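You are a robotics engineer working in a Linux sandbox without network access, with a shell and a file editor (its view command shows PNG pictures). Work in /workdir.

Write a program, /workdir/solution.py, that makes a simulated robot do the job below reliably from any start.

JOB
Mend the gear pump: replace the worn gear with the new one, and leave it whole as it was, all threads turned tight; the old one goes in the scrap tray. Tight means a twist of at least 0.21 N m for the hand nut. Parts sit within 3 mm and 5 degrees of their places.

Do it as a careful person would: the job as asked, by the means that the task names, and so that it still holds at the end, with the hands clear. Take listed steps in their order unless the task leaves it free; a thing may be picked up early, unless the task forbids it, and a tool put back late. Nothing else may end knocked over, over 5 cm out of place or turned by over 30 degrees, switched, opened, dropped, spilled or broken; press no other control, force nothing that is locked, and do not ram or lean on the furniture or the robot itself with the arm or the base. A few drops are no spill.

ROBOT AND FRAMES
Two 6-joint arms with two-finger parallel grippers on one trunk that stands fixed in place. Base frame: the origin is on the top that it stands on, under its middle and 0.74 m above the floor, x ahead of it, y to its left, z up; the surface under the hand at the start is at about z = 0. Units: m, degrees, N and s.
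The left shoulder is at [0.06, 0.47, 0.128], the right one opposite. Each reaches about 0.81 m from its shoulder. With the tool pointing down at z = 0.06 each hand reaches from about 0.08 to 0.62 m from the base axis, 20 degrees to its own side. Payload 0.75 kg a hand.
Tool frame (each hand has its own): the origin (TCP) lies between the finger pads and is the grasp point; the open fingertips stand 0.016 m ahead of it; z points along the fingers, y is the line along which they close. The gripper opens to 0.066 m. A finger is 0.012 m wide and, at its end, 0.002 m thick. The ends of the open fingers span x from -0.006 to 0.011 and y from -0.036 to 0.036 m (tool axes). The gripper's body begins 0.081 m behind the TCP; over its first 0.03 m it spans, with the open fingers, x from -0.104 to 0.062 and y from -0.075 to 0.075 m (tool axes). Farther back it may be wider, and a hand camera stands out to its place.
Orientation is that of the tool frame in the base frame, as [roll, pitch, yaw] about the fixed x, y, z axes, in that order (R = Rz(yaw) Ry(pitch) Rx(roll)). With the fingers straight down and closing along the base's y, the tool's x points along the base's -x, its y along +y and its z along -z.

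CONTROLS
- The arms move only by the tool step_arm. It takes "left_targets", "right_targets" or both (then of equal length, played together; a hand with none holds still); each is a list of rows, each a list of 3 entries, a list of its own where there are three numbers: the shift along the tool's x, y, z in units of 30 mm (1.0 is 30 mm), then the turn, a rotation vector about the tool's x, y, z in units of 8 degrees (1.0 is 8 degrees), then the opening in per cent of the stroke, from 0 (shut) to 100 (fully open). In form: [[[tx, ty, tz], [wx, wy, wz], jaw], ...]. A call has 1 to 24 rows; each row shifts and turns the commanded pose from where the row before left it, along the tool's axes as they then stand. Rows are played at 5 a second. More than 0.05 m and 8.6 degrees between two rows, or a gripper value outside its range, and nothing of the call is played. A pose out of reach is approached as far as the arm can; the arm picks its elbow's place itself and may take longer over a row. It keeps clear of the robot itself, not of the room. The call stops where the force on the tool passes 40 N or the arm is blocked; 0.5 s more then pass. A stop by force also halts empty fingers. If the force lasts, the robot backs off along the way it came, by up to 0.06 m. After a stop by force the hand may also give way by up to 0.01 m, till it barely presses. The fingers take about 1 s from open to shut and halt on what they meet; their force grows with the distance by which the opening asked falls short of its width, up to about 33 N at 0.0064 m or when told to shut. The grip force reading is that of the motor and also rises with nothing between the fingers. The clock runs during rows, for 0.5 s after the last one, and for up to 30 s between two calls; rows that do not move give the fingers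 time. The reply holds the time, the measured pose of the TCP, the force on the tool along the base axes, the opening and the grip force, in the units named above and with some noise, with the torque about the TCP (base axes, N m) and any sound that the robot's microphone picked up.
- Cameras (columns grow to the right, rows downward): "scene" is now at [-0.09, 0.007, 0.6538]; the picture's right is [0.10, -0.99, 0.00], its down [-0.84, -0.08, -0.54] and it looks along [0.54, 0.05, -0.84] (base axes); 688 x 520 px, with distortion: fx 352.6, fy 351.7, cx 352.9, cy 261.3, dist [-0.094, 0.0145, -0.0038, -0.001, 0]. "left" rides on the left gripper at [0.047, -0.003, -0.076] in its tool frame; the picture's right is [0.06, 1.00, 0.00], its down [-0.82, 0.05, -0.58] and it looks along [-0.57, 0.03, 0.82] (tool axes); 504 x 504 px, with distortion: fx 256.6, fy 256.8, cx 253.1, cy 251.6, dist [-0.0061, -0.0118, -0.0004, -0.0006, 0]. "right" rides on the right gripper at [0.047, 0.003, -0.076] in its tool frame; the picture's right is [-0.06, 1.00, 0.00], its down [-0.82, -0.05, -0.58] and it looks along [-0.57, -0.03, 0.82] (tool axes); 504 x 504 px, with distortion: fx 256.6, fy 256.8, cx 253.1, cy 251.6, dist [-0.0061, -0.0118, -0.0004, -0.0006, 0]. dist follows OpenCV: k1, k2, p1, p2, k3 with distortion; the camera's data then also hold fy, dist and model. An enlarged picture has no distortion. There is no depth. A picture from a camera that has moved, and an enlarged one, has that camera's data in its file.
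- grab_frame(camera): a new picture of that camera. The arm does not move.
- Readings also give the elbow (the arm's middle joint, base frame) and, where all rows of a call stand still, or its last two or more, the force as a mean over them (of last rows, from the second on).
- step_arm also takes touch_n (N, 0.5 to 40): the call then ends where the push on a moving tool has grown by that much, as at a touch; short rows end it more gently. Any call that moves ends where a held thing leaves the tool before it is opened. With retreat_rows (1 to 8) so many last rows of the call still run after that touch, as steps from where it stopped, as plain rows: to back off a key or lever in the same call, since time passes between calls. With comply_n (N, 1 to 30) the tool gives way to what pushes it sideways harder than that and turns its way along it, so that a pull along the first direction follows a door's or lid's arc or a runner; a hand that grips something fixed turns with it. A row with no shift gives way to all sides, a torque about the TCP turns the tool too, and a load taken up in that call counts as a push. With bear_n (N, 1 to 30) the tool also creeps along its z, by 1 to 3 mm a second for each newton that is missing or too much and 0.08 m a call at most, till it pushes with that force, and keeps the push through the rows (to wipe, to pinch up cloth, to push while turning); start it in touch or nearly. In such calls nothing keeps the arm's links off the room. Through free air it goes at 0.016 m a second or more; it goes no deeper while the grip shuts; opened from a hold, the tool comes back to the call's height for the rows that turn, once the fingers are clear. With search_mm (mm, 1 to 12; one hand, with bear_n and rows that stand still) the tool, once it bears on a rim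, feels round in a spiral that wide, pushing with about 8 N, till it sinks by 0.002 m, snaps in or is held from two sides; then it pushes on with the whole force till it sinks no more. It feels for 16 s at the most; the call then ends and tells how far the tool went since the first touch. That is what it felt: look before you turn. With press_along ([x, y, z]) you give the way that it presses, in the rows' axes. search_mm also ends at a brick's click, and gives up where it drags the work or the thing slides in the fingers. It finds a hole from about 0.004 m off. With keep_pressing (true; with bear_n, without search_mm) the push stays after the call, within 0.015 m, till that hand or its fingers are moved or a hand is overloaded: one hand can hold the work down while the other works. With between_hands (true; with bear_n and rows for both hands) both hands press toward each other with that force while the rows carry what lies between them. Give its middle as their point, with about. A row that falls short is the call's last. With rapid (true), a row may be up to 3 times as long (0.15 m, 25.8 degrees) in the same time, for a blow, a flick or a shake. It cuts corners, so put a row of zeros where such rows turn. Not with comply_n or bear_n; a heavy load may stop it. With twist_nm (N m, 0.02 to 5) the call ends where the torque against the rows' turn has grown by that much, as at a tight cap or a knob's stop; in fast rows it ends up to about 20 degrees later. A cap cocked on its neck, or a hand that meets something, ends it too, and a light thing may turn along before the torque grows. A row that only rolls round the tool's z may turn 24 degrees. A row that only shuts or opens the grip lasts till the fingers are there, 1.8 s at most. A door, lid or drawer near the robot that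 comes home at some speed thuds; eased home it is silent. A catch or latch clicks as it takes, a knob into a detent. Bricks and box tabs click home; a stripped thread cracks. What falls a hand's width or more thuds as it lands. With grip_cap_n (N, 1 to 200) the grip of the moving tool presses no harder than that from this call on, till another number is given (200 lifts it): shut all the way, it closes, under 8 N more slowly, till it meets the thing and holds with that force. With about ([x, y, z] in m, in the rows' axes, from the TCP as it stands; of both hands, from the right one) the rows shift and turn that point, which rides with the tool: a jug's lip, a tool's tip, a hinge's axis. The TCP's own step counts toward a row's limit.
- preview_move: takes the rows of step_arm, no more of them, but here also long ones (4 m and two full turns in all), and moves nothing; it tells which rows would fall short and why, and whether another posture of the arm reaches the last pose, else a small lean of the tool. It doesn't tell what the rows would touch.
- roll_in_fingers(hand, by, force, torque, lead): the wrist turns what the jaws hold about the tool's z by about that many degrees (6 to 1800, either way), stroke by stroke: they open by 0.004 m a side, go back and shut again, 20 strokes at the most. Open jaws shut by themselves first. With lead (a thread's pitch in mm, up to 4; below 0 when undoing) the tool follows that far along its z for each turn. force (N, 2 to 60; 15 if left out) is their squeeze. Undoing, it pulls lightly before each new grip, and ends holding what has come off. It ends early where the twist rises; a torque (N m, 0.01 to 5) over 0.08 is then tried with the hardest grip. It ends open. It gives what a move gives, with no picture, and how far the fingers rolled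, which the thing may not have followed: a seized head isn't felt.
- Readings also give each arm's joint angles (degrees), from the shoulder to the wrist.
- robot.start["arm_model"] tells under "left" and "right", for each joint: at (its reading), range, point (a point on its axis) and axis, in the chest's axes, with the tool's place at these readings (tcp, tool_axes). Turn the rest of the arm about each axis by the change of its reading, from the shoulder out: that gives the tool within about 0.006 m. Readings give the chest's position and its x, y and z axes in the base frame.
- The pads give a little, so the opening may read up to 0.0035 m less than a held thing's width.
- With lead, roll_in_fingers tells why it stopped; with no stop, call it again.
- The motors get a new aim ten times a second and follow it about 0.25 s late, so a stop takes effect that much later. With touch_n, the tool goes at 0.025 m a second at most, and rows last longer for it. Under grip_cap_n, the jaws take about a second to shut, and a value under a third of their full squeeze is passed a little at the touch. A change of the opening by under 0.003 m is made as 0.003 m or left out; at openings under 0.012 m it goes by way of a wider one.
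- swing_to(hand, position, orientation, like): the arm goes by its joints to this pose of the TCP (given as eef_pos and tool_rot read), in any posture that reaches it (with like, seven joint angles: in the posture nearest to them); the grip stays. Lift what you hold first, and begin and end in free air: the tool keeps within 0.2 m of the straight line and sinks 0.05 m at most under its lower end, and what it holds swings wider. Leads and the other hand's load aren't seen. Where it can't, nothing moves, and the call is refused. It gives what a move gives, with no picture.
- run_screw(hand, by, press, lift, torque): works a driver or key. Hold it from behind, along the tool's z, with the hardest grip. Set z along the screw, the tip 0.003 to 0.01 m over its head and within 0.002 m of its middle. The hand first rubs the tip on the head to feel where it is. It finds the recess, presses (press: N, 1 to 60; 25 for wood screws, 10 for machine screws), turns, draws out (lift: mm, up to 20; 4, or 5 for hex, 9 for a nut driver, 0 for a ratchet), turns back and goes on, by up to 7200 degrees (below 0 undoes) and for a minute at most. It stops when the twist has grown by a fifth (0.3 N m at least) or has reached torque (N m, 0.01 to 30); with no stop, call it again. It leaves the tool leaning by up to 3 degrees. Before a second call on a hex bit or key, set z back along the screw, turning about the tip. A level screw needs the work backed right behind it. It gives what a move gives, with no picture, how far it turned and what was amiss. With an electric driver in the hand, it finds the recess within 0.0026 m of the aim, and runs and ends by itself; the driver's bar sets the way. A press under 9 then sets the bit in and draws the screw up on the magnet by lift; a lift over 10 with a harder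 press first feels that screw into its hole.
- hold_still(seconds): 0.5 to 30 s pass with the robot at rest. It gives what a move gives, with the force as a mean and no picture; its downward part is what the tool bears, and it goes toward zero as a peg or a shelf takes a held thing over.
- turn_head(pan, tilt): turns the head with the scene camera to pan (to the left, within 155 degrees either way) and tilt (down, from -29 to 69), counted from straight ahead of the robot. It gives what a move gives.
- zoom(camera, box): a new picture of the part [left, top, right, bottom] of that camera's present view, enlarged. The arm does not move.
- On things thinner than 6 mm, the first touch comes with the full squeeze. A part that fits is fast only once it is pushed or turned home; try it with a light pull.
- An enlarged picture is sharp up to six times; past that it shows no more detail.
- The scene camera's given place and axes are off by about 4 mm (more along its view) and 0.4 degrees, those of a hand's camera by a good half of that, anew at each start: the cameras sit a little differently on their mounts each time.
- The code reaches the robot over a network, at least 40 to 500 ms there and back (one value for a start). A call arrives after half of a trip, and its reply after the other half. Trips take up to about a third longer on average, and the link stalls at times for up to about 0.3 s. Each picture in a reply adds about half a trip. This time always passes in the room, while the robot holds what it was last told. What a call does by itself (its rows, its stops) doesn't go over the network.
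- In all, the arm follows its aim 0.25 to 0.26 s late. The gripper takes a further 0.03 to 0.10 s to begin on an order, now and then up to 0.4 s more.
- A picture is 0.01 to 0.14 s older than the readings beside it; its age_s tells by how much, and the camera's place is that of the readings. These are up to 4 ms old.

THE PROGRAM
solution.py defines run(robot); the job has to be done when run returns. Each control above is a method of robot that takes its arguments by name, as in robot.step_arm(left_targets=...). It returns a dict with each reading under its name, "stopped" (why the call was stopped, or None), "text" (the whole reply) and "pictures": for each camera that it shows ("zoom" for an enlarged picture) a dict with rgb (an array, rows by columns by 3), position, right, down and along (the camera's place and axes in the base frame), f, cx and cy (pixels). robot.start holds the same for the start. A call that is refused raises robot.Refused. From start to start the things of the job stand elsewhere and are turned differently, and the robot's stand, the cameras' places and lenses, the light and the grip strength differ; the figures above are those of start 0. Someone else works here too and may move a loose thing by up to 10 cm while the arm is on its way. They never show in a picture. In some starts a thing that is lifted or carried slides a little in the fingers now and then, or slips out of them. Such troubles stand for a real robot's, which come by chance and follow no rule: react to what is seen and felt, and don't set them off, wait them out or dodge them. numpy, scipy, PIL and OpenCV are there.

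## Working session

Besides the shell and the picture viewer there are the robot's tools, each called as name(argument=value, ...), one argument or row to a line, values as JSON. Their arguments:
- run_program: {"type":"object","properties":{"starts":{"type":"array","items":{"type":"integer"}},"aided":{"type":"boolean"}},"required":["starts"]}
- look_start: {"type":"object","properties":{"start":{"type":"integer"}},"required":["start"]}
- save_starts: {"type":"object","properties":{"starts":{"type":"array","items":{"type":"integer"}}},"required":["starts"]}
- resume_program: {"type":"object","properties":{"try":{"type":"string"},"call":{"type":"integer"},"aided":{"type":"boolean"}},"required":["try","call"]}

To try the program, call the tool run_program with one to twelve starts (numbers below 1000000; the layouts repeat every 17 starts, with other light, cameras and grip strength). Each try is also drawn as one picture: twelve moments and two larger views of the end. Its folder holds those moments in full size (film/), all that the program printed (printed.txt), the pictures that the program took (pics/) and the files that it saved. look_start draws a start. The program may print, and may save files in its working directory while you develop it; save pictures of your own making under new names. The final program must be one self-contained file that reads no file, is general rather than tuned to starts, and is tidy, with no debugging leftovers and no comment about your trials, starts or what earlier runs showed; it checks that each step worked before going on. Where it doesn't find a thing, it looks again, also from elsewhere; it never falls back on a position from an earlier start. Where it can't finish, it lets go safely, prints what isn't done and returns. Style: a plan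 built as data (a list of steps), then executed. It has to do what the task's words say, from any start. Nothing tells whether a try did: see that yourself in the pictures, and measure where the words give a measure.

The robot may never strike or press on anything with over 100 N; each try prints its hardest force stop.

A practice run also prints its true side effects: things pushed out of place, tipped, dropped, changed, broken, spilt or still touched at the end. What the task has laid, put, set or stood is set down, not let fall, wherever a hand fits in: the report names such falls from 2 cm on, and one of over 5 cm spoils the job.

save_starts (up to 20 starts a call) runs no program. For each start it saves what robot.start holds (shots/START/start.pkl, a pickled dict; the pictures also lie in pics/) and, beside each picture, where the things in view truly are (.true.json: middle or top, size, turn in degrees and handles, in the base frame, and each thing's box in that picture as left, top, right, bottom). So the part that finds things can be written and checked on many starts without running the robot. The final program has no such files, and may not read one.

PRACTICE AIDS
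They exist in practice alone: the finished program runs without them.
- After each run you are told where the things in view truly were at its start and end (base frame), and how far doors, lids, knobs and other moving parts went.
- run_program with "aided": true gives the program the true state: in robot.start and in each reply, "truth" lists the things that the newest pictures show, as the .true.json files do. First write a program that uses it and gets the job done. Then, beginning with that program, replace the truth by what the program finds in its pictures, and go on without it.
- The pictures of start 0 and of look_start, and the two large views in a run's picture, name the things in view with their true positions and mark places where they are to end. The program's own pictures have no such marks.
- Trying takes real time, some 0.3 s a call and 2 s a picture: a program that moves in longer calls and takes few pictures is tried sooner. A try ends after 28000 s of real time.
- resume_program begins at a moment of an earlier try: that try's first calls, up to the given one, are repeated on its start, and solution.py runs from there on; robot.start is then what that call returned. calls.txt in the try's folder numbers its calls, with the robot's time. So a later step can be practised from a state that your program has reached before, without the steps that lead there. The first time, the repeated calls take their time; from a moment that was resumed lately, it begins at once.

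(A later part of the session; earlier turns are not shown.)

```bash
cd /workdir; ls; wc -l src/*.py
```

```text
__pycache__
mk
pics
runs
shots
solution.py
src
start0
work
   75 src/10_geom.py
  160 src/20_solids.py
   62 src/25_parts.py
  219 src/30_view.py
  223 src/40_arm.py
   74 src/50_eye.py
   75 src/55_things.py
  276 src/60_bench.py
  257 src/70_fitter.py
   48 src/90_plan.py
 1469 total
```

```bash
cd /workdir; cat src/10_geom.py src/20_solids.py src/25_parts.py
```

```text
from dataclasses import dataclass
from itertools import combinations

import cv2
import numpy as np
from scipy import linalg, ndimage
from scipy.spatial.transform import Rotation

MM = 1e-3
DEG = np.pi / 180


# ----------------------------------------------------------------------------
# Poses: 4 x 4 matrices. A twist is a shift followed by a rotation vector.
# ----------------------------------------------------------------------------

def make_pose(position=(0, 0, 0), axes=np.eye(3)):
    pose = np.eye(4)
    pose[:3, :3], pose[:3, 3] = axes, position
    return pose


def shift(x=0.0, y=0.0, z=0.0):
    return make_pose((x, y, z))


def from_twist(twist):
    return make_pose(twist[:3], Rotation.from_rotvec(twist[3:]).as_matrix())


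def to_twist(pose):
    return np.r_[pose[:3, 3], Rotation.from_matrix(pose[:3, :3]).as_rotvec()]


def turn(x=0.0, y=0.0, z=0.0):
    return from_twist([0, 0, 0, x, y, z])


def inv(pose):
    return make_pose(-pose[:3, :3].T @ pose[:3, 3], pose[:3, :3].T)


def apply(pose, points):
    return np.asarray(points) @ pose[:3, :3].T + pose[:3, 3]


def level(position, yaw=0.0):
    """The pose of a thing that stands upright."""
    return shift(*position) @ turn(z=yaw)


def downward(position, yaw=0.0):
    """A tool pose with the fingers down and the camera's side toward yaw."""
    return level(position, yaw) @ turn(x=np.pi)


def yaw_of(pose):
    return np.arctan2(pose[1, 0], pose[0, 0])


def tilt_of(pose):
    return np.arccos(np.clip(pose[2, 2], -1, 1))


def wrap(angle, period=2 * np.pi):
    return (angle + period / 2) % period - period / 2


def norm(vector):
    return np.linalg.norm(vector, axis=-1)


def spread(xy, z, tilt, yaw):
    """The covariance of a twist, from standard deviations in millimetres and degrees."""
    return np.diag([xy * MM, xy * MM, z * MM, tilt * DEG, tilt * DEG, yaw * DEG]) ** 2


# ----------------------------------------------------------------------------
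# Solids: they give the edges to look for and tell what they hide.
# ----------------------------------------------------------------------------

def resample(corners, spacing, closed=True):
    """Evenly spaced points along a polyline, with their tangents."""
    corners = np.asarray(corners, float)
    if closed:
        corners = np.vstack([corners, corners[:1]])
    run = np.r_[0, np.cumsum(norm(np.diff(corners, axis=0)))]
    count = max(int(run[-1] / spacing), 20 if closed else 3)
    at = (np.arange(count) + 0.5) * run[-1] / count

    def along(s):
        return np.column_stack([np.interp(s, run, column) for column in corners.T])

    tangents = along(at + 0.2 * MM) - along(at - 0.2 * MM)
    return along(at), tangents / norm(tangents)[:, None]


def lifted(flat, z):
    return np.column_stack([flat, np.full(len(flat), z)])


class Prism:
    """An upright solid on a rounded rectangle; sizes are given in mm.

    shows names its useful edges: (t)op, (h)oles, (b)ottom and the (s)ides of a cylinder.
    """

    def __init__(self, length, width, corner, z, at=(0, 0), holes=(), shows='th', spacing=2.0):
        self.core = (np.array([length, width]) / 2 - corner) * MM
        self.corner = corner * MM
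        self.bottom, self.top = z[0] * MM, z[1] * MM
        self.at = np.array(at) * MM
        self.holes = [(np.array([x * MM, 0]), bore * MM / 2) for x, bore in holes]
        self.shows = shows
        self.rim = resample(self.outline() + self.at, spacing * MM)
        angles = np.linspace(0, 2 * np.pi, 48, endpoint=False)
        ring = np.column_stack([np.cos(angles), -np.sin(angles)])
        self.hole_rims = [resample(at + radius * ring, 1.2 * MM) for at, radius in self.holes]

    def outline(self):
        arcs = []
        for quarter, signs in enumerate([(1, 1), (-1, 1), (-1, -1), (1, -1)]):
            angles = (quarter + np.linspace(0, 1, 13)) * np.pi / 2
            arcs.append(self.core * signs + self.corner * np.column_stack([np.cos(angles), np.sin(angles)]))
        return np.vstack(arcs)

    def gap(self, flat):
        """How far points lie outside the outline."""
        over = np.abs(flat - self.at) - self.core
        return norm(np.maximum(over, 0)) + np.minimum(over.max(-1), 0) - self.corner

    def edges(self, eye):
        """Points and tangents of the edges that face the eye."""
        near, far = (self.top, self.bottom) if eye[2] > self.bottom else (self.bottom, self.top)
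        flat, tangents = self.rim
        found = []
        for p, t in [self.rim] * ('t' in self.shows) + self.hole_rims * ('h' in self.shows):
            found.append((lifted(p, near), lifted(t, 0)))
        if 'b' in self.shows:
            facing = ((eye[:2] - flat) * tangents[:, ::-1] * [1, -1]).sum(1) / norm(eye - lifted(flat, far))
            wide = facing * abs(near - far) > 1.5 * MM
            found.append((lifted(flat[wide], far), lifted(tangents[wide], 0)))
        for x, y in self.sides(eye):
            found.append(resample([(x, y, self.bottom), (x, y, self.top)], 2.5 * MM, closed=False))
        return found

    def sides(self, eye):
        """Where its upright edges stand."""
        away = eye[:2] - self.at
        if 's' not in self.shows or norm(away) < 2 * self.corner:
            return []
        angles = np.arctan2(away[1], away[0]) + np.array([1, -1]) * np.arccos(self.corner / norm(away))
        return self.at + self.corner * np.column_stack([np.cos(angles), np.sin(angles)])

    def hides(self, points, eye, margin):
        """Which points have this solid between them and the eye."""
        rise = eye[2] - points[:, 2]
        rise = np.where(np.abs(rise) < 1e-6, 1e-6, rise)
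        ends = np.sort((np.array([[self.bottom], [self.top]]) - points[:, 2]) / rise, axis=0)
        beyond = (norm(points[:, :2] - self.at) + norm(self.core) + self.corner) / norm(points[:, :2] - eye[:2])
        first, last = np.maximum(ends[0], 0), np.minimum(ends[1], np.minimum(beyond, 1))
        crossing = np.flatnonzero(last - first > 1e-4)
        parts = np.linspace(first[crossing], last[crossing], 9)[..., None]
        flat = points[crossing, :2] * (1 - parts) + eye[:2] * parts
        gap = self.gap(flat)
        for at, radius in self.holes:
            gap = np.maximum(gap, radius - norm(flat - at))
        hidden = np.zeros(len(points), bool)
        hidden[crossing] = (gap < margin).any(0)
        return hidden


class Cog(Prism):
    """A toothed wheel; flank lists the radius and half width along a tooth."""

    def __init__(self, teeth, flank, z):
        self.teeth, self.flank = teeth, np.array(flank) * MM
        super().__init__(2 * flank[-1][0], 2 * flank[-1][0], flank[-1][0], z, shows='tb', spacing=1.0)
        self.tips = self.outline().reshape(teeth, -1, 2)[:, len(flank) - 1:len(flank) + 1].reshape(-1, 2)

    def sides(self, eye):
        return self.tips if norm(eye[:2]) > 0.6 * norm(eye) else []

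    def hides(self, points, eye, margin):
        return super().hides(points, eye, margin - 1.5 * MM * (margin < 0))

    def outline(self):
        tooth = lifted(np.vstack([self.flank * [1, -1], self.flank[::-1]]), 0)
        return np.vstack([apply(turn(z=2 * np.pi * n / self.teeth), tooth)[:, :2] for n in range(self.teeth)])


class Walls(Prism):
    """A prism that is hollow but for its thin sides."""

    def gap(self, flat):
        return np.abs(super().gap(flat) + 2 * MM) - 2 * MM


def cylinder(diameter, z, at=(0, 0), **more):
    return Prism(diameter, diameter, diameter / 2, z, at, **more)


def visible_edges(shape, pose, others=()):
    """Edge points, tangents and solid numbers of a shape.

    pose and the poses of the others, (shape, pose) pairs, are in the camera's frame.
    """
    eye = inv(pose)[:3, 3]
    found = [(p, t, np.full(len(p), n)) for n, solid in enumerate(shape) for p, t in solid.edges(eye)]
    points, tangents, owner = (np.concatenate(column) for column in zip(*found))
    hidden = np.zeros(len(points), bool)
    for n, solid in enumerate(shape):
        own = owner == n
        hidden[own] |= solid.hides(points[own], eye, -0.15 * MM)
        hidden[~own] |= solid.hides(points[~own], eye, 0.4 * MM)
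    for other, other_pose in others:
        into = inv(other_pose) @ pose
        for solid in other:
            hidden |= solid.hides(apply(into, points), apply(into, eye), 1.2 * MM)
    return points[~hidden], tangents[~hidden], owner[~hidden]


def corners_of(shape, pose):
    return apply(pose, np.vstack([lifted(s.rim[0], z) for s in shape for z in (s.bottom, s.top)]))


def clearance(points, things):
    """The least distance of each set of points from these (shape, pose) pairs."""
    least = np.full(points.shape[:-2], np.inf)
    for shape, pose in things:
        local = apply(inv(pose), points)
        for solid in shape:
            beyond = np.maximum(local[..., 2] - solid.top, solid.bottom - local[..., 2])
            least = np.minimum(least, np.maximum(solid.gap(local[..., :2]), beyond).min(-1))
    return least


# ----------------------------------------------------------------------------
# The shapes of the things, each upright on its own origin with x along its length
# ----------------------------------------------------------------------------

STROKE = 66 * MM
TIP = 15.6 * MM  # the fingertips, ahead of the TCP

STUDS = (46, -46)
POCKETS = (15.4, -15.4)
STUD_TOP = 94.3 * MM
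PUMP = ([Prism(159.6, 89.8, 1, (0, 7.4)),
         Prism(115.8, 57.5, 10.2, (7.4, 47.9), holes=[(x, 40) for x in POCKETS], shows='t', spacing=1.5),
         Prism(25, 92, 1, (16, 40), shows='')]
        + [cylinder(6, (10.3, 11.35), (x, y)) for x in (70, -70) for y in (35, -35)]
        + [cylinder(8, (48, 91), (x, 0), shows='') for x in STUDS]
        + [cylinder(6, (93.5, 94.3), (x, 0)) for x in STUDS])
PLATE_HOLES = [(x, 9.55) for x in STUDS] + [(x, 13.3) for x in POCKETS]
WEAR_PLATE = [Prism(113.85, 47.85, 10, (0, 8), holes=PLATE_HOLES, spacing=1.5)]
BEARING_PLATE = [Prism(113.9, 50.95, 10, (0, 10), holes=PLATE_HOLES, spacing=1.5)]
COVER = [Prism(113.4, 53.5, 9.9, (0, 9), holes=[(x, 10) for x in STUDS], spacing=1.5),
         Prism(42, 22, 3, (9, 21), shows='')]
NUT = [cylinder(28.6, (0, 17.2), holes=[(0, 8.4)], spacing=1.2)]
GEAR = [Cog(10, [(10.75, 1.85), (13.6, 2.16), (15.8, 1.81), (17.7, 0.67)], (13.6, 32.4)),
        cylinder(12, (32.4, 48.3), shows='ts'), cylinder(9, (48.3, 50)),
        cylinder(12, (1.7, 13.6), shows='bs'), cylinder(9, (0, 1.7))]
TRAY = [Walls(129, 109.6, 9.5, (0, 35), spacing=3)]
ROBOT_POST = [cylinder(110, (0, 700))]
ARM_FOOT = [cylinder(220, (0, 15)), cylinder(150, (15, 150))]


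class Fingers:
    """The outline of the fingers as the hand's camera sees it, in the tool's frame."""

    INNER_ROOT, TIP_BACK, TIP_FRONT = (-17.44, 4.56, -30), (-1.06, 0, 15.37), (8.94, 0, 15.33)
    TIP_OUTER, OUTER_ROOT = (8.94, 1.69, 15.33), (13.93, 12.94, -10)
    SHADOW = [(-28.3, 7.6, -60), TIP_BACK, TIP_FRONT, TIP_OUTER, (15.9, 17.4, -20),
              (15.9, 90, -20), (-28.3, 90, -60)]

    def __init__(self, opening):
        self.half = opening / 2 - 0.07 * MM

    def place(self, corners, side):
        return (np.array(corners) * MM + [0, self.half, 0]) * [1, side, 1]

    def edges(self, eye):
        lines = [(self.INNER_ROOT, self.TIP_BACK), (self.TIP_BACK, self.TIP_FRONT),
                 (self.TIP_OUTER, self.OUTER_ROOT)]
        return [resample(self.place(line, side), MM, closed=False) for line in lines for side in (1, -1)]

    def hides(self, points, eye, margin):
        return np.zeros(len(points), bool)


def hand_points(opening):
    """Points on the outside of the fingers and the gripper's body, in the tool's frame."""
    fingers = [(x, side * y, TIP - rise) for rise in np.arange(0, 91, 10) * MM for side in (1, -1)
               for x in (-1 * MM - 0.36 * rise, 4 * MM, 9 * MM + 0.2 * rise)
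               for y in (opening / 2, opening / 2 + 2 * MM + 0.45 * rise)]
    body = [(x, y, -0.081) for x in np.linspace(-0.104, 0.062, 9) for y in np.linspace(-0.075, 0.075, 7)]
    return np.array(fingers + body)
```

```bash
cd /workdir; cat src/30_view.py
```

```text
# ----------------------------------------------------------------------------
# Pictures, and fitting shapes to their edges
# ----------------------------------------------------------------------------

class View:
    """A picture with its lens. pose is the camera's place in the base frame."""

    def __init__(self, picture, mat=np.zeros(3)):
        self.mat = mat
        self.rgb = cv2.GaussianBlur(np.asarray(picture['rgb'], np.float32), (0, 0), 0.7)
        self.focal = np.array([picture['f'], picture.get('fy', picture['f'])])
        self.centre = np.array([picture['cx'], picture['cy']])
        self.dist = np.asarray(picture.get('dist', np.zeros(5)), float)
        self.size = np.array(self.rgb.shape[1::-1])
        axes = np.column_stack([picture['right'], picture['down'], picture['along']])
        self.pose = make_pose(picture['position'], Rotation.from_matrix(axes).as_matrix())
        self.blocked = np.zeros(self.rgb.shape[:2], np.uint8)

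    def project(self, points):
        """Pixels of points given in the camera's frame."""
        depth = np.maximum(points[..., 2], 1e-3)
        x, y = np.clip(points[..., 0] / depth, -1.4, 1.4), np.clip(points[..., 1] / depth, -1.4, 1.4)
        k1, k2, p1, p2, k3 = self.dist
        r2 = x * x + y * y
        gain = 1 + r2 * (k1 + r2 * (k2 + r2 * k3))
        bent = np.stack([x * gain + 2 * p1 * x * y + p2 * (r2 + 2 * x * x),
                         y * gain + 2 * p2 * x * y + p1 * (r2 + 2 * y * y)], -1)
        return bent * self.focal + self.centre

    def pixels_of(self, points):
        """Pixels of points given in the base frame."""
        return self.project(apply(inv(self.pose), points))

    def shows(self, pixels, border=4):
        inside = ((pixels >= border) & (pixels <= self.size - 1 - border)).all(-1)
        index = np.clip(np.rint(pixels), 0, self.size - 1).astype(int)
        return inside & (self.blocked[index[..., 1], index[..., 0]] == 0)

    def colours(self, pixels):
        return cv2.remap(self.rgb, pixels.astype(np.float32), None, cv2.INTER_LINEAR,
                         borderMode=cv2.BORDER_REPLICATE)

    def tints_at(self, points):
        """Warmth, greenness and brightness beyond the mat's for a table of points; NaN where unseen."""
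        pixels = self.pixels_of(points)
        red, green, blue = np.moveaxis(np.log(self.colours(pixels) + 4), -1, 0)
        tints = np.stack([red - blue, green - (red + blue) / 2, (red + green + blue) / 3], -1)
        return np.where(self.shows(pixels)[..., None], tints - self.mat, np.nan)

    def steps_across(self, pixels, normals, reach):
        """Offsets and strengths of the colour steps along each normal."""
        offsets = np.arange(-reach - 1, reach + 1.01, 0.5)
        strips = self.colours(pixels[:, None] + offsets[:, None] * normals[:, None])
        slope = ndimage.gaussian_filter1d(norm(strips[:, 2:] - strips[:, :-2]), 0.8, axis=1)
        left, middle, right = slope[:, :-2], slope[:, 1:-1], slope[:, 2:]
        beside = ndimage.maximum_filter1d(middle, 13, axis=1)
        peak = (middle > left) & (middle >= right) & (middle > 3.5) & (middle > 0.25 * beside)
        refined = 0.25 * (left - right) / np.minimum(left - 2 * middle + right, -1e-6)
        return offsets[2:-2] + np.where(peak, refined, 0), np.where(peak, middle, 0)


@dataclass
class Fit:
    pose: np.ndarray         # of the shape, in the camera's frame
    support: float           # share of its visible edges that were found
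    count: int               # number of edge points found
    information: np.ndarray  # inverse covariance of a twist in the shape's frame


def edge_pixels(view, pose, points, tangents):
    """Where edge points appear, and the edges' normals there."""
    pixels = view.project(apply(pose, points))
    ahead = view.project(apply(pose, points + tangents * 0.1 * MM)) - pixels
    return pixels, ahead[:, ::-1] * [-1, 1] / np.maximum(norm(ahead), 1e-9)[:, None]


def fit_edges(view, shape, guess, doubt, others=(), reaches=(8, 5, 3, 2, 1.5), start=None, glare=0.001):
    """Moves a shape from its guessed pose in the camera's frame onto the picture's edges.

    doubt is the guess's covariance; glare is by how many pixels all edges may seem to swell.
    reaches are in pixels, or in steps of 0.3 mm where the picture is finer than the shapes are true.
    """
    pose, swell = guess if start is None else start, 0.0
    prior = linalg.block_diag(np.linalg.inv(doubt), glare ** -2)
    nudges = [from_twist(row) for row in np.eye(6) * 1e-5]
    coarseness = max(1, view.focal[0] / norm(pose[:3, 3]) * 0.3 * MM)
    for reach in np.multiply(reaches, coarseness):
        points, tangents, _ = visible_edges(shape, pose, others)
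        shown = view.shows(view.project(apply(pose, points)))
        if shown.sum() < 12:
            return Fit(guess, 0.0, 0, np.zeros((6, 6)))
        points = points[shown]
        pixels, normals = edge_pixels(view, pose, points, tangents[shown])
        offsets, strength = view.steps_across(pixels, normals, int(reach) + 3)
        merit = strength / (strength + 12)

        def travel(to):
            return ((view.project(apply(to, points)) - pixels) * normals).sum(1)

        slopes = np.column_stack([travel(pose @ nudge) * 1e5 for nudge in nudges] + [np.ones(len(points))])
        each = np.arange(len(points))
        for width in (reach * 0.8, reach * 0.6, reach * 0.45):
            misses = offsets - travel(pose)[:, None] - swell
            liking = merit * np.exp(-0.5 * (misses / width) ** 2)
            best = liking.argmax(1)
            miss, weight = misses[each, best], liking[each, best] / width ** 2
            information = slopes.T @ (slopes * weight[:, None])
            pull = slopes.T @ (weight * miss) - prior @ np.r_[to_twist(inv(guess) @ pose), swell]
            step = np.linalg.solve(information + prior, pull)
            pose, swell = pose @ from_twist(step[:6]), swell + step[6]
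    found = (np.abs(miss) < 0.6 * reach) & (weight > 0)
    return Fit(pose, found.mean(), int(found.sum()), information[:6, :6])


def best_alignment(view, shape, guesses, reach, others=()):
    """The guess that meets the most edges when slid at its height by up to reach pixels, and where to."""
    soft = cv2.GaussianBlur(view.rgb, (0, 0), 1.0)
    across, down = cv2.Sobel(soft, -1, 1, 0) / 8, cv2.Sobel(soft, -1, 0, 1) / 8
    maps = []
    for angle in np.arange(8) * np.pi / 8:
        c, s = np.float32(np.cos(angle)), np.float32(np.sin(angle))
        step = np.maximum(norm(across * c + down * s) - 1.5 * norm(down * c - across * s), 0)
        step = np.where(view.blocked, 0, step / (step + 8))
        maps.append(np.pad(cv2.GaussianBlur(cv2.dilate(step, np.ones((3, 3))), (0, 0), 1.0), reach))
    ranked = []
    for guess in guesses:
        points, tangents, _ = visible_edges(shape, guess, others)
        pixels, normals = edge_pixels(view, guess, points, tangents)
        inside = ((pixels >= 0) & (pixels <= view.size - 1)).all(1)
        ways = np.rint(np.arctan2(normals[:, 1], normals[:, 0]) * 8 / np.pi).astype(int) % 8
        score = np.zeros((2 * reach + 1, 2 * reach + 1), np.float32)
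        for (u, v), way in zip(np.rint(pixels[inside]).astype(int), ways[inside]):
            score += maps[way][v:v + 2 * reach + 1, u:u + 2 * reach + 1]
        slide = np.array(cv2.minMaxLoc(score)[3]) - reach
        middle = apply(guess, points).mean(0) if len(points) else guess[:3, 3]
        ray, up = middle + np.r_[slide / view.focal * middle[2], 0], view.pose[2, :3]
        slid = shift(*ray * (middle @ up) / (ray @ up) - middle) @ guess
        ranked.append((score.max() / (inside.sum() + 10), guess, slid))
    return max(ranked, key=lambda entry: entry[0])[1:]


def find_shape(view, shape, guesses, slack, doubt, others=(), **options):
    """Fits a shape that is within slack, sideways, of one of these poses of the base frame."""
    guesses = [inv(view.pose) @ guess for guess in guesses]
    reach = int(np.clip(slack * view.focal[0] / guesses[0][2, 3], 4, 110))
    guess, start = best_alignment(view, shape, guesses, reach, others)
    if reach > 20:
        up = start[:3, :3].T @ view.pose[2, :3]
        start = best_alignment(view, shape, [start @ turn(*up * k * DEG) for k in (0, -2, 2)], 12, others)[1]
    return fit_edges(view, shape, guess, doubt, others, start=start, **options)


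# ----------------------------------------------------------------------------
# Colours, each told by how it differs from the mat in the same camera
# ----------------------------------------------------------------------------

@dataclass
class Colour:
    warmth: float
    green: float
    darkest: float
    brightest: float
    play: float

    def likeness(self, tints):
        warmth, green, brightness = np.moveaxis(tints, -1, 0)
        shade = brightness - np.clip(brightness, self.darkest, self.brightest)
        off = ((warmth - self.warmth) ** 2 + 3 * (green - self.green) ** 2) / self.play ** 2 + (shade / 0.15) ** 2
        return np.nan_to_num(np.exp(-0.5 * off))


MAT = Colour(0, 0, -0.5, 0.5, 0.1)
BLACK = Colour(0.28, -0.02, -2.0, -0.35, 0.11)
STEEL = Colour(0.33, -0.01, -0.1, 1.2, 0.11)
WHITE = Colour(0.31, 0, 0.15, 1.2, 0.11)
BRONZE = Colour(0.93, 0.09, -0.2, 0.7, 0.2)
BRASS = Colour(0.56, 0.04, -0.3, 0.8, 0.11)
BROWN = Colour(0.65, -0.02, -1.4, -0.4, 0.14)
PAPER = Colour(0.33, 0, 0.45, 2, 0.15)
RED = Colour(1.12, -0.41, -0.6, 0.3, 0.3)

CELL = 3 * MM
AREA = np.stack(np.meshgrid(np.arange(-0.09, 0.6, CELL), np.arange(-0.12, 0.63, CELL), indexing='ij'), -1)


def tints_over(view, height):
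    """The colours of the left arm's area, as if all that is seen lay at this height."""
    return view.tints_at(np.dstack([AREA, np.full(AREA.shape[:2], height)]))


def covered(points):
    """The cells of the area that lie between these points."""
    cells = np.rint((points[:, :2] - AREA[0, 0]) / CELL).astype(np.int32)[:, ::-1]
    return cv2.fillConvexPoly(np.zeros(AREA.shape[:2], np.uint8), cv2.convexHull(cells.copy()), 1) > 0


def value_at(table, points):
    """Looks points up in a table over the area."""
    cells = (points[..., :2] - AREA[0, 0]) / CELL
    return ndimage.map_coordinates(table, np.moveaxis(cells, -1, 0), order=0, mode='nearest')


def mat_tint(view):
    """The colour of the mat, which is the largest and bluest thing in view."""
    tints = tints_over(view, 0).reshape(-1, 3)
    tints = tints[np.isfinite(tints[:, 0])]
    return np.median(tints[np.abs(tints[:, 0] - np.percentile(tints[:, 0], 20)) < 0.1], axis=0)


def patches(view, colour, size, height):
    """The places and strengths of patches with this colour and size, the clearest first."""
    likeness = colour.likeness(tints_over(view, height))
    middle, around = (ndimage.gaussian_filter(likeness, size / CELL * part) for part in (0.3, 0.7))
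    score = middle - around
    peaks = (score == ndimage.maximum_filter(score, int(size / CELL))) & (score > 0.06)
    order = np.argsort(-score[peaks])
    return list(zip(AREA[peaks][order], score[peaks][order]))
```

```bash
cd /workdir; cat src/40_arm.py src/50_eye.py src/55_things.py
```

```text
# ----------------------------------------------------------------------------
# The arm: its readings are corrected by what its camera sees, and its commands
# lead each joint by that joint's friction.
# ----------------------------------------------------------------------------

JOINTS = [0, 1, 3, 4, 5, 6]
JOINT_STIFFNESS = 200  # N m per radian
WRIST_END = 165 * DEG


class Trouble(Exception):
    """A step did not come out as it should."""


class Arm:
    def __init__(self, robot):
        self.robot = robot
        model = robot.start['arm_model']['left']
        chest = make_pose(robot.start['chest position'], np.transpose(robot.start['chest axes']))
        self.pivots = apply(chest, model['point'])[JOINTS]
        axes = np.array(model['axis'])[JOINTS] @ chest[:3, :3].T
        self.axes = axes / norm(axes)[:, None]
        self.model_angles = np.array(model['at'])[JOINTS] * DEG
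        self.ranges = np.array(model['range'])[JOINTS] * DEG
        tool_axes = Rotation.from_matrix(np.transpose(model['tool_axes'])).as_matrix()
        self.model_pose = chest @ make_pose(model['tcp'], tool_axes)
        self.sightings = []
        self.usual_leads = np.array([[-0.25, -1.6, -0.65, -0.25, -0.35, -0.3],
                                     [0.25, 0.05, 0.05, 0.3, 0.3, 0.3]]) * DEG
        self.leads = self.usual_leads.copy()
        self.load = 0.0
        self.rows = []
        self.note(robot.start)
        self.jaw = min(self.opening, STROKE)
        self.anchor()

    def note(self, reply):
        self.reply = reply
        axes = Rotation.from_euler('xyz', reply['left_tool_rot'], degrees=True).as_matrix()
        self.reading = make_pose(reply['left_eef_pos'], axes)
        self.angles = np.array(reply['left_joint angles'])[JOINTS] * DEG
        self.opening = reply['left_opening']
        self.pull = -reply['left_contact_force'][2]
        self.torque = reply['left_moment'][2]

    def chain(self, angles):
        """The tool's pose at these joint angles, and the twist that each joint gives it."""
        moved, lines = np.eye(4), []
        for pivot, axis, angle in zip(self.pivots, self.axes, angles - self.model_angles):
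            lines.append((apply(moved, pivot), moved[:3, :3] @ axis))
            moved = moved @ shift(*pivot) @ turn(*axis * angle) @ shift(*-pivot)
        pose = moved @ self.model_pose
        pivots, axes = map(np.array, zip(*lines))
        pivots, axes = apply(inv(pose), pivots), axes @ pose[:3, :3]
        return pose, np.hstack([np.cross(pivots, axes), axes]).T

    def angles_for(self, reading):
        """The joint angles, near the present ones, at which the tool would read like this."""
        angles = self.angles
        goal = self.chain(angles)[0] @ inv(self.reading) @ reading
        for _ in range(25):
            pose, jacobian = self.chain(angles)
            step = np.linalg.lstsq(jacobian, to_twist(inv(pose) @ goal), rcond=1e-4)[0]
            angles = angles + step / max(1, np.abs(step).max() / 0.35)
            if np.abs(step).max() < 1e-5:
                break
        return wrap(angles)

    def error_at(self, angles):
        """The twist from the read to the true tool pose in this posture, with its covariance."""
        jacobian = self.chain(angles)[1]
        information, pull = np.eye(6) / (3 * DEG) ** 2, np.zeros(6)
        apart = [norm((angles - posture) * [0.6, 1, 1, 1, 1, 0.3]) + 0.05 * abs(load - self.load)
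                 for posture, load, _, _ in self.sightings]
        for rank, index in enumerate(np.argsort(apart)[:8]):
            offsets, certainty = self.sightings[index][2:]
            drift = (0.03 * DEG + 0.01 * apart[index]) ** 2 * (1 + rank)
            weight = np.linalg.solve(np.eye(6) + certainty * drift, certainty)
            information, pull = information + weight, pull + weight @ offsets
        covariance = np.linalg.inv(information)
        return jacobian @ covariance @ pull, jacobian @ covariance @ jacobian.T

    def learn(self, reading, true_pose, information):
        """Keeps a sighting of the tool's true pose as offsets of the joints."""
        angles = self.angles_for(reading)
        jacobian = self.chain(angles)[1]
        offsets = np.linalg.solve(jacobian, to_twist(inv(reading) @ true_pose))
        self.sightings.append((angles, self.load, offsets, jacobian.T @ information @ jacobian))

    @property
    def pose(self):
        """Where the tool truly is."""
        return self.reading @ from_twist(self.error_at(self.angles)[0])

    def reading_for(self, pose):
        reading = pose
        for _ in range(2):
            reading = pose @ inv(from_twist(self.error_at(self.angles_for(reading))[0]))
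        return reading

    def reaches(self, pose):
        angles = self.angles_for(pose)
        margin = np.minimum(angles - self.ranges[:, 0], self.ranges[:, 1] - angles).min()
        return (margin > 6 * DEG and norm(self.chain(angles)[0][:3, 3] - pose[:3, 3]) < 5 * MM
                and norm(pose[:2, 3] - self.pivots[0, :2]) > 0.14)

    def led(self, reading, angles, urge=0):
        """The command for this reading, as each joint is urged on (1), back (-1) or not at all."""
        pose, jacobian = self.chain(angles)
        rest = self.leads.mean(0)
        lead = rest + np.abs(urge) * (np.where(urge > 0, self.leads[1], self.leads[0]) - rest)
        lead[:3] += pose[2, :3] @ jacobian[:3, :3] * self.load / JOINT_STIFFNESS
        return reading @ from_twist(jacobian @ lead)

    def anchor(self):
        """Gives the arm a command that is exactly known, which a stop leaves it without."""
        self.command, rest = self.reading, self.led(self.reading, self.angles)
        self.note(self.robot.swing_to(
            hand='left', position=rest[:3, 3].tolist(), like=self.reply['left_joint angles'],
            orientation=Rotation.from_matrix(rest[:3, :3]).as_euler('xyz', degrees=True).tolist()))
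        self.command = rest

    def queue(self, pose, pace=25 * MM, roll=0.0, turn_pace=8 * DEG):
        """Adds rows that go straight to this command, rolling by about that angle."""
        start = self.command
        way, change = pose[:3, 3] - start[:3, 3], inv(start) @ pose
        roll += wrap(np.arctan2(change[1, 0] - change[0, 1], change[0, 0] + change[1, 1]) - roll)
        lean = to_twist(change @ turn(z=-roll))[3:]
        count = np.ceil(max(norm(way) / pace, np.hypot(norm(lean), roll) / turn_pace, 1))
        for part in np.arange(1, count + 1) / count:
            pose = shift(*way * part) @ start @ turn(*lean * part) @ turn(z=roll * part)
            step = to_twist(inv(self.command) @ pose).round(9)
            self.rows.append([(step[:3] / 0.03).tolist(), (step[3:] / (8 * DEG)).tolist(),
                              float(np.clip(100 * self.jaw / STROKE, 0, 100))])
            self.command = pose

    def queue_rest(self, pose=None):
        """Adds a row after which the arm pushes no way where it is, or once it is in this pose."""
        self.queue(self.led(self.reading, self.angles) if pose is None else self.led(*self.aim(pose)[:2]))

    def queue_jaw(self, width):
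        self.jaw = width
        self.queue(self.command)
        self.queue(self.command)

    def queue_roll(self, angle, pace=None):
        self.queue(self.command @ turn(z=angle), roll=angle, turn_pace=pace or 23.8 * DEG)

    def play(self, **options):
        """Plays the queued rows. Tells whether all were played; only an asked-for stop may end them."""
        rows, self.rows = self.rows, []
        for first in range(0, len(rows), 24):
            self.note(self.robot.step_arm(left_targets=rows[first:first + 24], **options))
            stop = self.reply['stopped']
            if stop:
                self.anchor()
                if 'asked' not in stop:
                    raise Trouble(stop)
                return False
        return True

    def aim(self, pose):
        """The reading and joint angles for a true pose, and the roll that leads there."""
        goal = self.reading_for(pose)
        angles = self.angles_for(goal)
        if (angles < self.ranges[:, 0]).any() or (angles > self.ranges[:, 1]).any():
            raise Trouble('a pose is out of reach')
        return goal, angles, (angles - self.angles) @ [1, 0, 0, 0, 0, -1]

    def left_over(self, goal):
        twist = to_twist(inv(self.reading) @ goal)
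        if norm(twist[:3]) > 20 * MM or norm(twist[3:]) > 6 * DEG:
            raise Trouble('the arm fell short of a pose')
        return twist

    def push(self, pose, pace=25 * MM, **options):
        """One straight move to a true pose; it may end in touch with something."""
        goal, angles, roll = self.aim(pose)
        urge = np.clip((angles - self.angles) / (0.15 * DEG), -1, 1)
        if norm(goal[:3, 3] - self.reading[:3, 3]) > pace:
            self.queue(self.led(self.reading, self.angles, urge))
        self.queue(self.led(goal, angles, urge), pace, roll)
        return self.play(**options)

    def move(self, pose, pace=25 * MM):
        """One straight move through free air. What is left over refines the leads."""
        goal, angles, _ = self.aim(pose)
        urge = np.clip((angles - self.angles) / (0.15 * DEG), -1, 1)
        self.push(pose, pace)
        left_over = np.linalg.solve(self.chain(self.angles)[1], self.left_over(goal))
        self.leads += 0.4 * np.clip(left_over, -0.3 * DEG, 0.3 * DEG) * np.array([1 - urge, 1 + urge]) / 2
        self.leads = np.clip(self.leads, self.usual_leads - 0.8 * DEG, self.usual_leads + 0.8 * DEG)

    def travel(self, pose, height):
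        """Up to this height, across and down to within a few mm of a true pose."""
        goal, angles, roll = self.aim(pose)
        rise, drop = (max(height - end[2, 3], 0) for end in (self.pose, pose))
        self.queue(shift(z=rise) @ self.led(self.reading, self.angles))
        self.queue(self.command)
        if abs(roll) > 40 * DEG:
            ahead = np.clip(roll, self.angles[5] - WRIST_END, self.angles[5] + WRIST_END)
            self.queue_roll(ahead)
            roll -= ahead
        end = self.led(goal, angles)
        self.queue(shift(z=drop) @ end, 30 * MM, roll)
        self.queue(self.command)
        self.queue(end)
        self.play()
        self.left_over(goal)

    def miss(self, pose, ahead):
        """How far a point ahead of the TCP is from where this pose has it: sideways, up, tilted, turned."""
        off = to_twist(inv(pose @ shift(z=ahead)) @ self.pose @ shift(z=ahead))
        return np.array([norm(off[:2]), abs(off[2]), norm(off[3:5]), abs(off[5])])

    def settle(self, pose, within, tries=5, ahead=TIP):
        """Corrects until the tool is within so many mm and degrees of the pose."""
        for _ in range(tries):
            if (self.miss(pose, ahead) < np.multiply(within, [MM, MM, DEG, DEG])).all():
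                return
            self.move(pose, 12 * MM)


# ----------------------------------------------------------------------------
# The hand's camera
# ----------------------------------------------------------------------------

def adjoint(pose):
    """Carries twists from a frame with this pose into the frame that the pose is given in."""
    axes = pose[:3, :3]
    return np.block([[axes, np.cross(pose[:3, 3], axes.T).T], [np.zeros((3, 3)), axes]])


def box_around(view, points, margin, least):
    """A box with the picture's proportions that holds these points of the base frame."""
    pixels = np.clip(view.pixels_of(points), 0, view.size)
    low, high = pixels.min(0) - margin, pixels.max(0) + margin
    size = view.size * np.clip(((high - low) / view.size).max(), least, 0.98)
    corner = np.clip((low + high - size) / 2, 0, view.size - size)
    return [int(value) for value in np.r_[corner, corner + size]]


class HandCamera:
    DESIGN_PLACE = np.array([47.0, -2.9, -75.8]) * MM

    def __init__(self, robot, arm):
        self.robot, self.arm = robot, arm
        self.lens = View(robot.start['pictures']['left'])
        self.mount = make_pose(self.DESIGN_PLACE, (inv(arm.reading) @ self.lens.pose)[:3, :3])
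        self.stated_mount = self.mount
        self.mat = np.zeros(3)
        self.stated_error = (self.lens.pose - arm.reading @ self.mount)[:3, 3]

    def look(self, at=None):
        """A picture, enlarged on these points of the base frame if any are given."""
        if at is None:
            view = View(self.robot.grab_frame(camera='left')['pictures']['left'], self.mat)
        else:
            self.lens.pose = self.arm.pose @ self.mount
            box = box_around(self.lens, at, 14, 0.25)
            view = View(self.robot.zoom(camera='left', box=box)['pictures']['zoom'], self.mat)
        self.arm.reading = shift(*-self.stated_error) @ view.pose @ inv(self.stated_mount)
        view.pose = self.arm.pose @ self.mount
        fingers = Fingers(self.arm.opening)
        for side in (1, -1):
            outline = resample(fingers.place(fingers.SHADOW, side), MM)[0]
            cv2.fillPoly(view.blocked, [np.rint(view.project(apply(inv(self.mount), outline))).astype(np.int32)], 1)
        view.blocked = cv2.dilate(view.blocked, np.ones((9, 9)))
        return view

    def calibrate(self):
        """Finds the camera's true place on the hand from the outline of the open fingers."""
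        fingers = [Fingers(self.arm.opening)]
        ends = np.vstack([points for points, _ in fingers[0].edges(None)])
        view = self.look(apply(self.arm.pose, np.vstack([ends * 1.2, ends + [0.01, 0, 0]])))
        view.blocked[:] = 0
        guess = inv(self.stated_mount)
        start = best_alignment(view, fingers, [shift(z=z * MM) @ guess for z in range(-10, 11, 2)], 45)[1]
        fit = fit_edges(view, fingers, guess, spread(3, 3, 0.15, 0.15), reaches=(5, 3, 2, 1.5, 1), start=start)
        if fit.support > 0.85:
            self.mount = inv(fit.pose)
        return fit.support > 0.85

    def doubt(self, pose):
        """The covariance of where a thing that truly has this pose will appear."""
        into_thing = adjoint(inv(pose) @ self.arm.pose)
        doubt = 4 * self.arm.error_at(self.arm.angles)[1] + spread(0.5, 0.5, 0.15, 0.15)
        return into_thing @ doubt @ into_thing.T

    def adopt(self, view, pump_pose, fit):
        """Corrects the arm's readings by where the pump appears in this picture."""
        view.pose = pump_pose @ inv(fit.pose)
        tool = view.pose @ inv(self.mount)
        into_pump = adjoint(inv(pump_pose) @ tool)
        self.arm.learn(self.arm.reading, tool, into_pump.T @ fit.information @ into_pump / 4)


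# ----------------------------------------------------------------------------
# The loose things
# ----------------------------------------------------------------------------

PITCH = 1.25 * MM
THREAD = 8 * MM  # how far a nut rises until it is off its thread
TRAY_FLOOR = 4 * MM


@dataclass(eq=False)
class Thing:
    shape: list
    colour: Colour
    size: float                # of its patch of colour
    period: float              # the turn after which it looks the same; 0 if it is round
    hold: tuple                # how far behind its middle the TCP goes, and how high the fingertips
    width: float = 0.0         # between the fingers
    weight: float = 0.0
    entry: float = 0.0         # how far over its home it first meets the pump
    home: np.ndarray = None    # in the pump's frame
    pose: np.ndarray = None    # as last known, in the base frame

    @property
    def height(self):
        return max(solid.top for solid in self.shape)

    @property
    def is_plate(self):
        return self.period == np.pi and self.home is not None

    @property
    def jaw(self):
        """The opening with which to reach round it."""
        return STROKE if self.is_plate else self.width + (14 if self.period else 7) * MM

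    def facing(self, pose, yaw):
        """Of the poses that look just like this one, that which is turned nearest to yaw."""
        off = wrap(yaw - yaw_of(pose))
        return pose @ turn(z=np.round(off / self.period) * self.period if self.period else off)

    def grasp(self, pose, yaw):
        """The tool's pose on this thing as it stands so, with the camera's side toward about yaw."""
        if self.is_plate:
            yaw = yaw_of(self.facing(pose, yaw))
        return downward(apply(pose, [0, 0, self.hold[1]]), yaw) @ shift(x=-self.hold[0], z=-TIP)

    def footprint(self):
        """Points under it and under the open fingers round it, in its own frame."""
        rim = lifted(self.shape[0].rim[0][::4], 0)
        fingers = [(x, side * (self.jaw / 2 + 7 * MM), 0) for x in (-8 * MM, 8 * MM) for side in (1, -1)]
        return np.vstack([rim, rim * [1, 0, 1], fingers])

    def turned(self, pose):
        """This pose at all turns that look different."""
        return [pose @ turn(z=yaw - self.period / 2) for yaw in np.arange(0, self.period or DEG, 4.5 * DEG)]


def loose_things():
    def nut(x):
        return Thing(NUT, BLACK, 0.029, 0, (0, 9 * MM), 28.4 * MM, 0.4, STUD_TOP - 0.075, shift(x * MM, 0, 0.075))

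    def plate(shape, colour, width, weight, z):
        return Thing(shape, colour, 0.06, np.pi, (3.5 * MM, 2 * MM), width * MM, weight, STUD_TOP - z, shift(z=z))

    def gear(colour):
        return Thing(GEAR, colour, 0.036, 36 * DEG, (3.5 * MM, 35.5 * MM), 12 * MM, 1.2, 25 * MM)

    return {'left nut': nut(STUDS[0]), 'right nut': nut(STUDS[1]),
            'cover': plate(COVER, STEEL, 53.8, 4.3, 0.066),
            'bearing plate': plate(BEARING_PLATE, BRONZE, 50.8, 4.5, 0.056),
            'wear plate': plate(WEAR_PLATE, WHITE, 47.9, 0.6, 0.048),
            'drive gear': gear(STEEL), 'worn gear': gear(BROWN), 'new gear': gear(BRASS),
            'tray': Thing(TRAY, RED, 0.11, np.pi, (0, 40 * MM), 12 * MM)}
```

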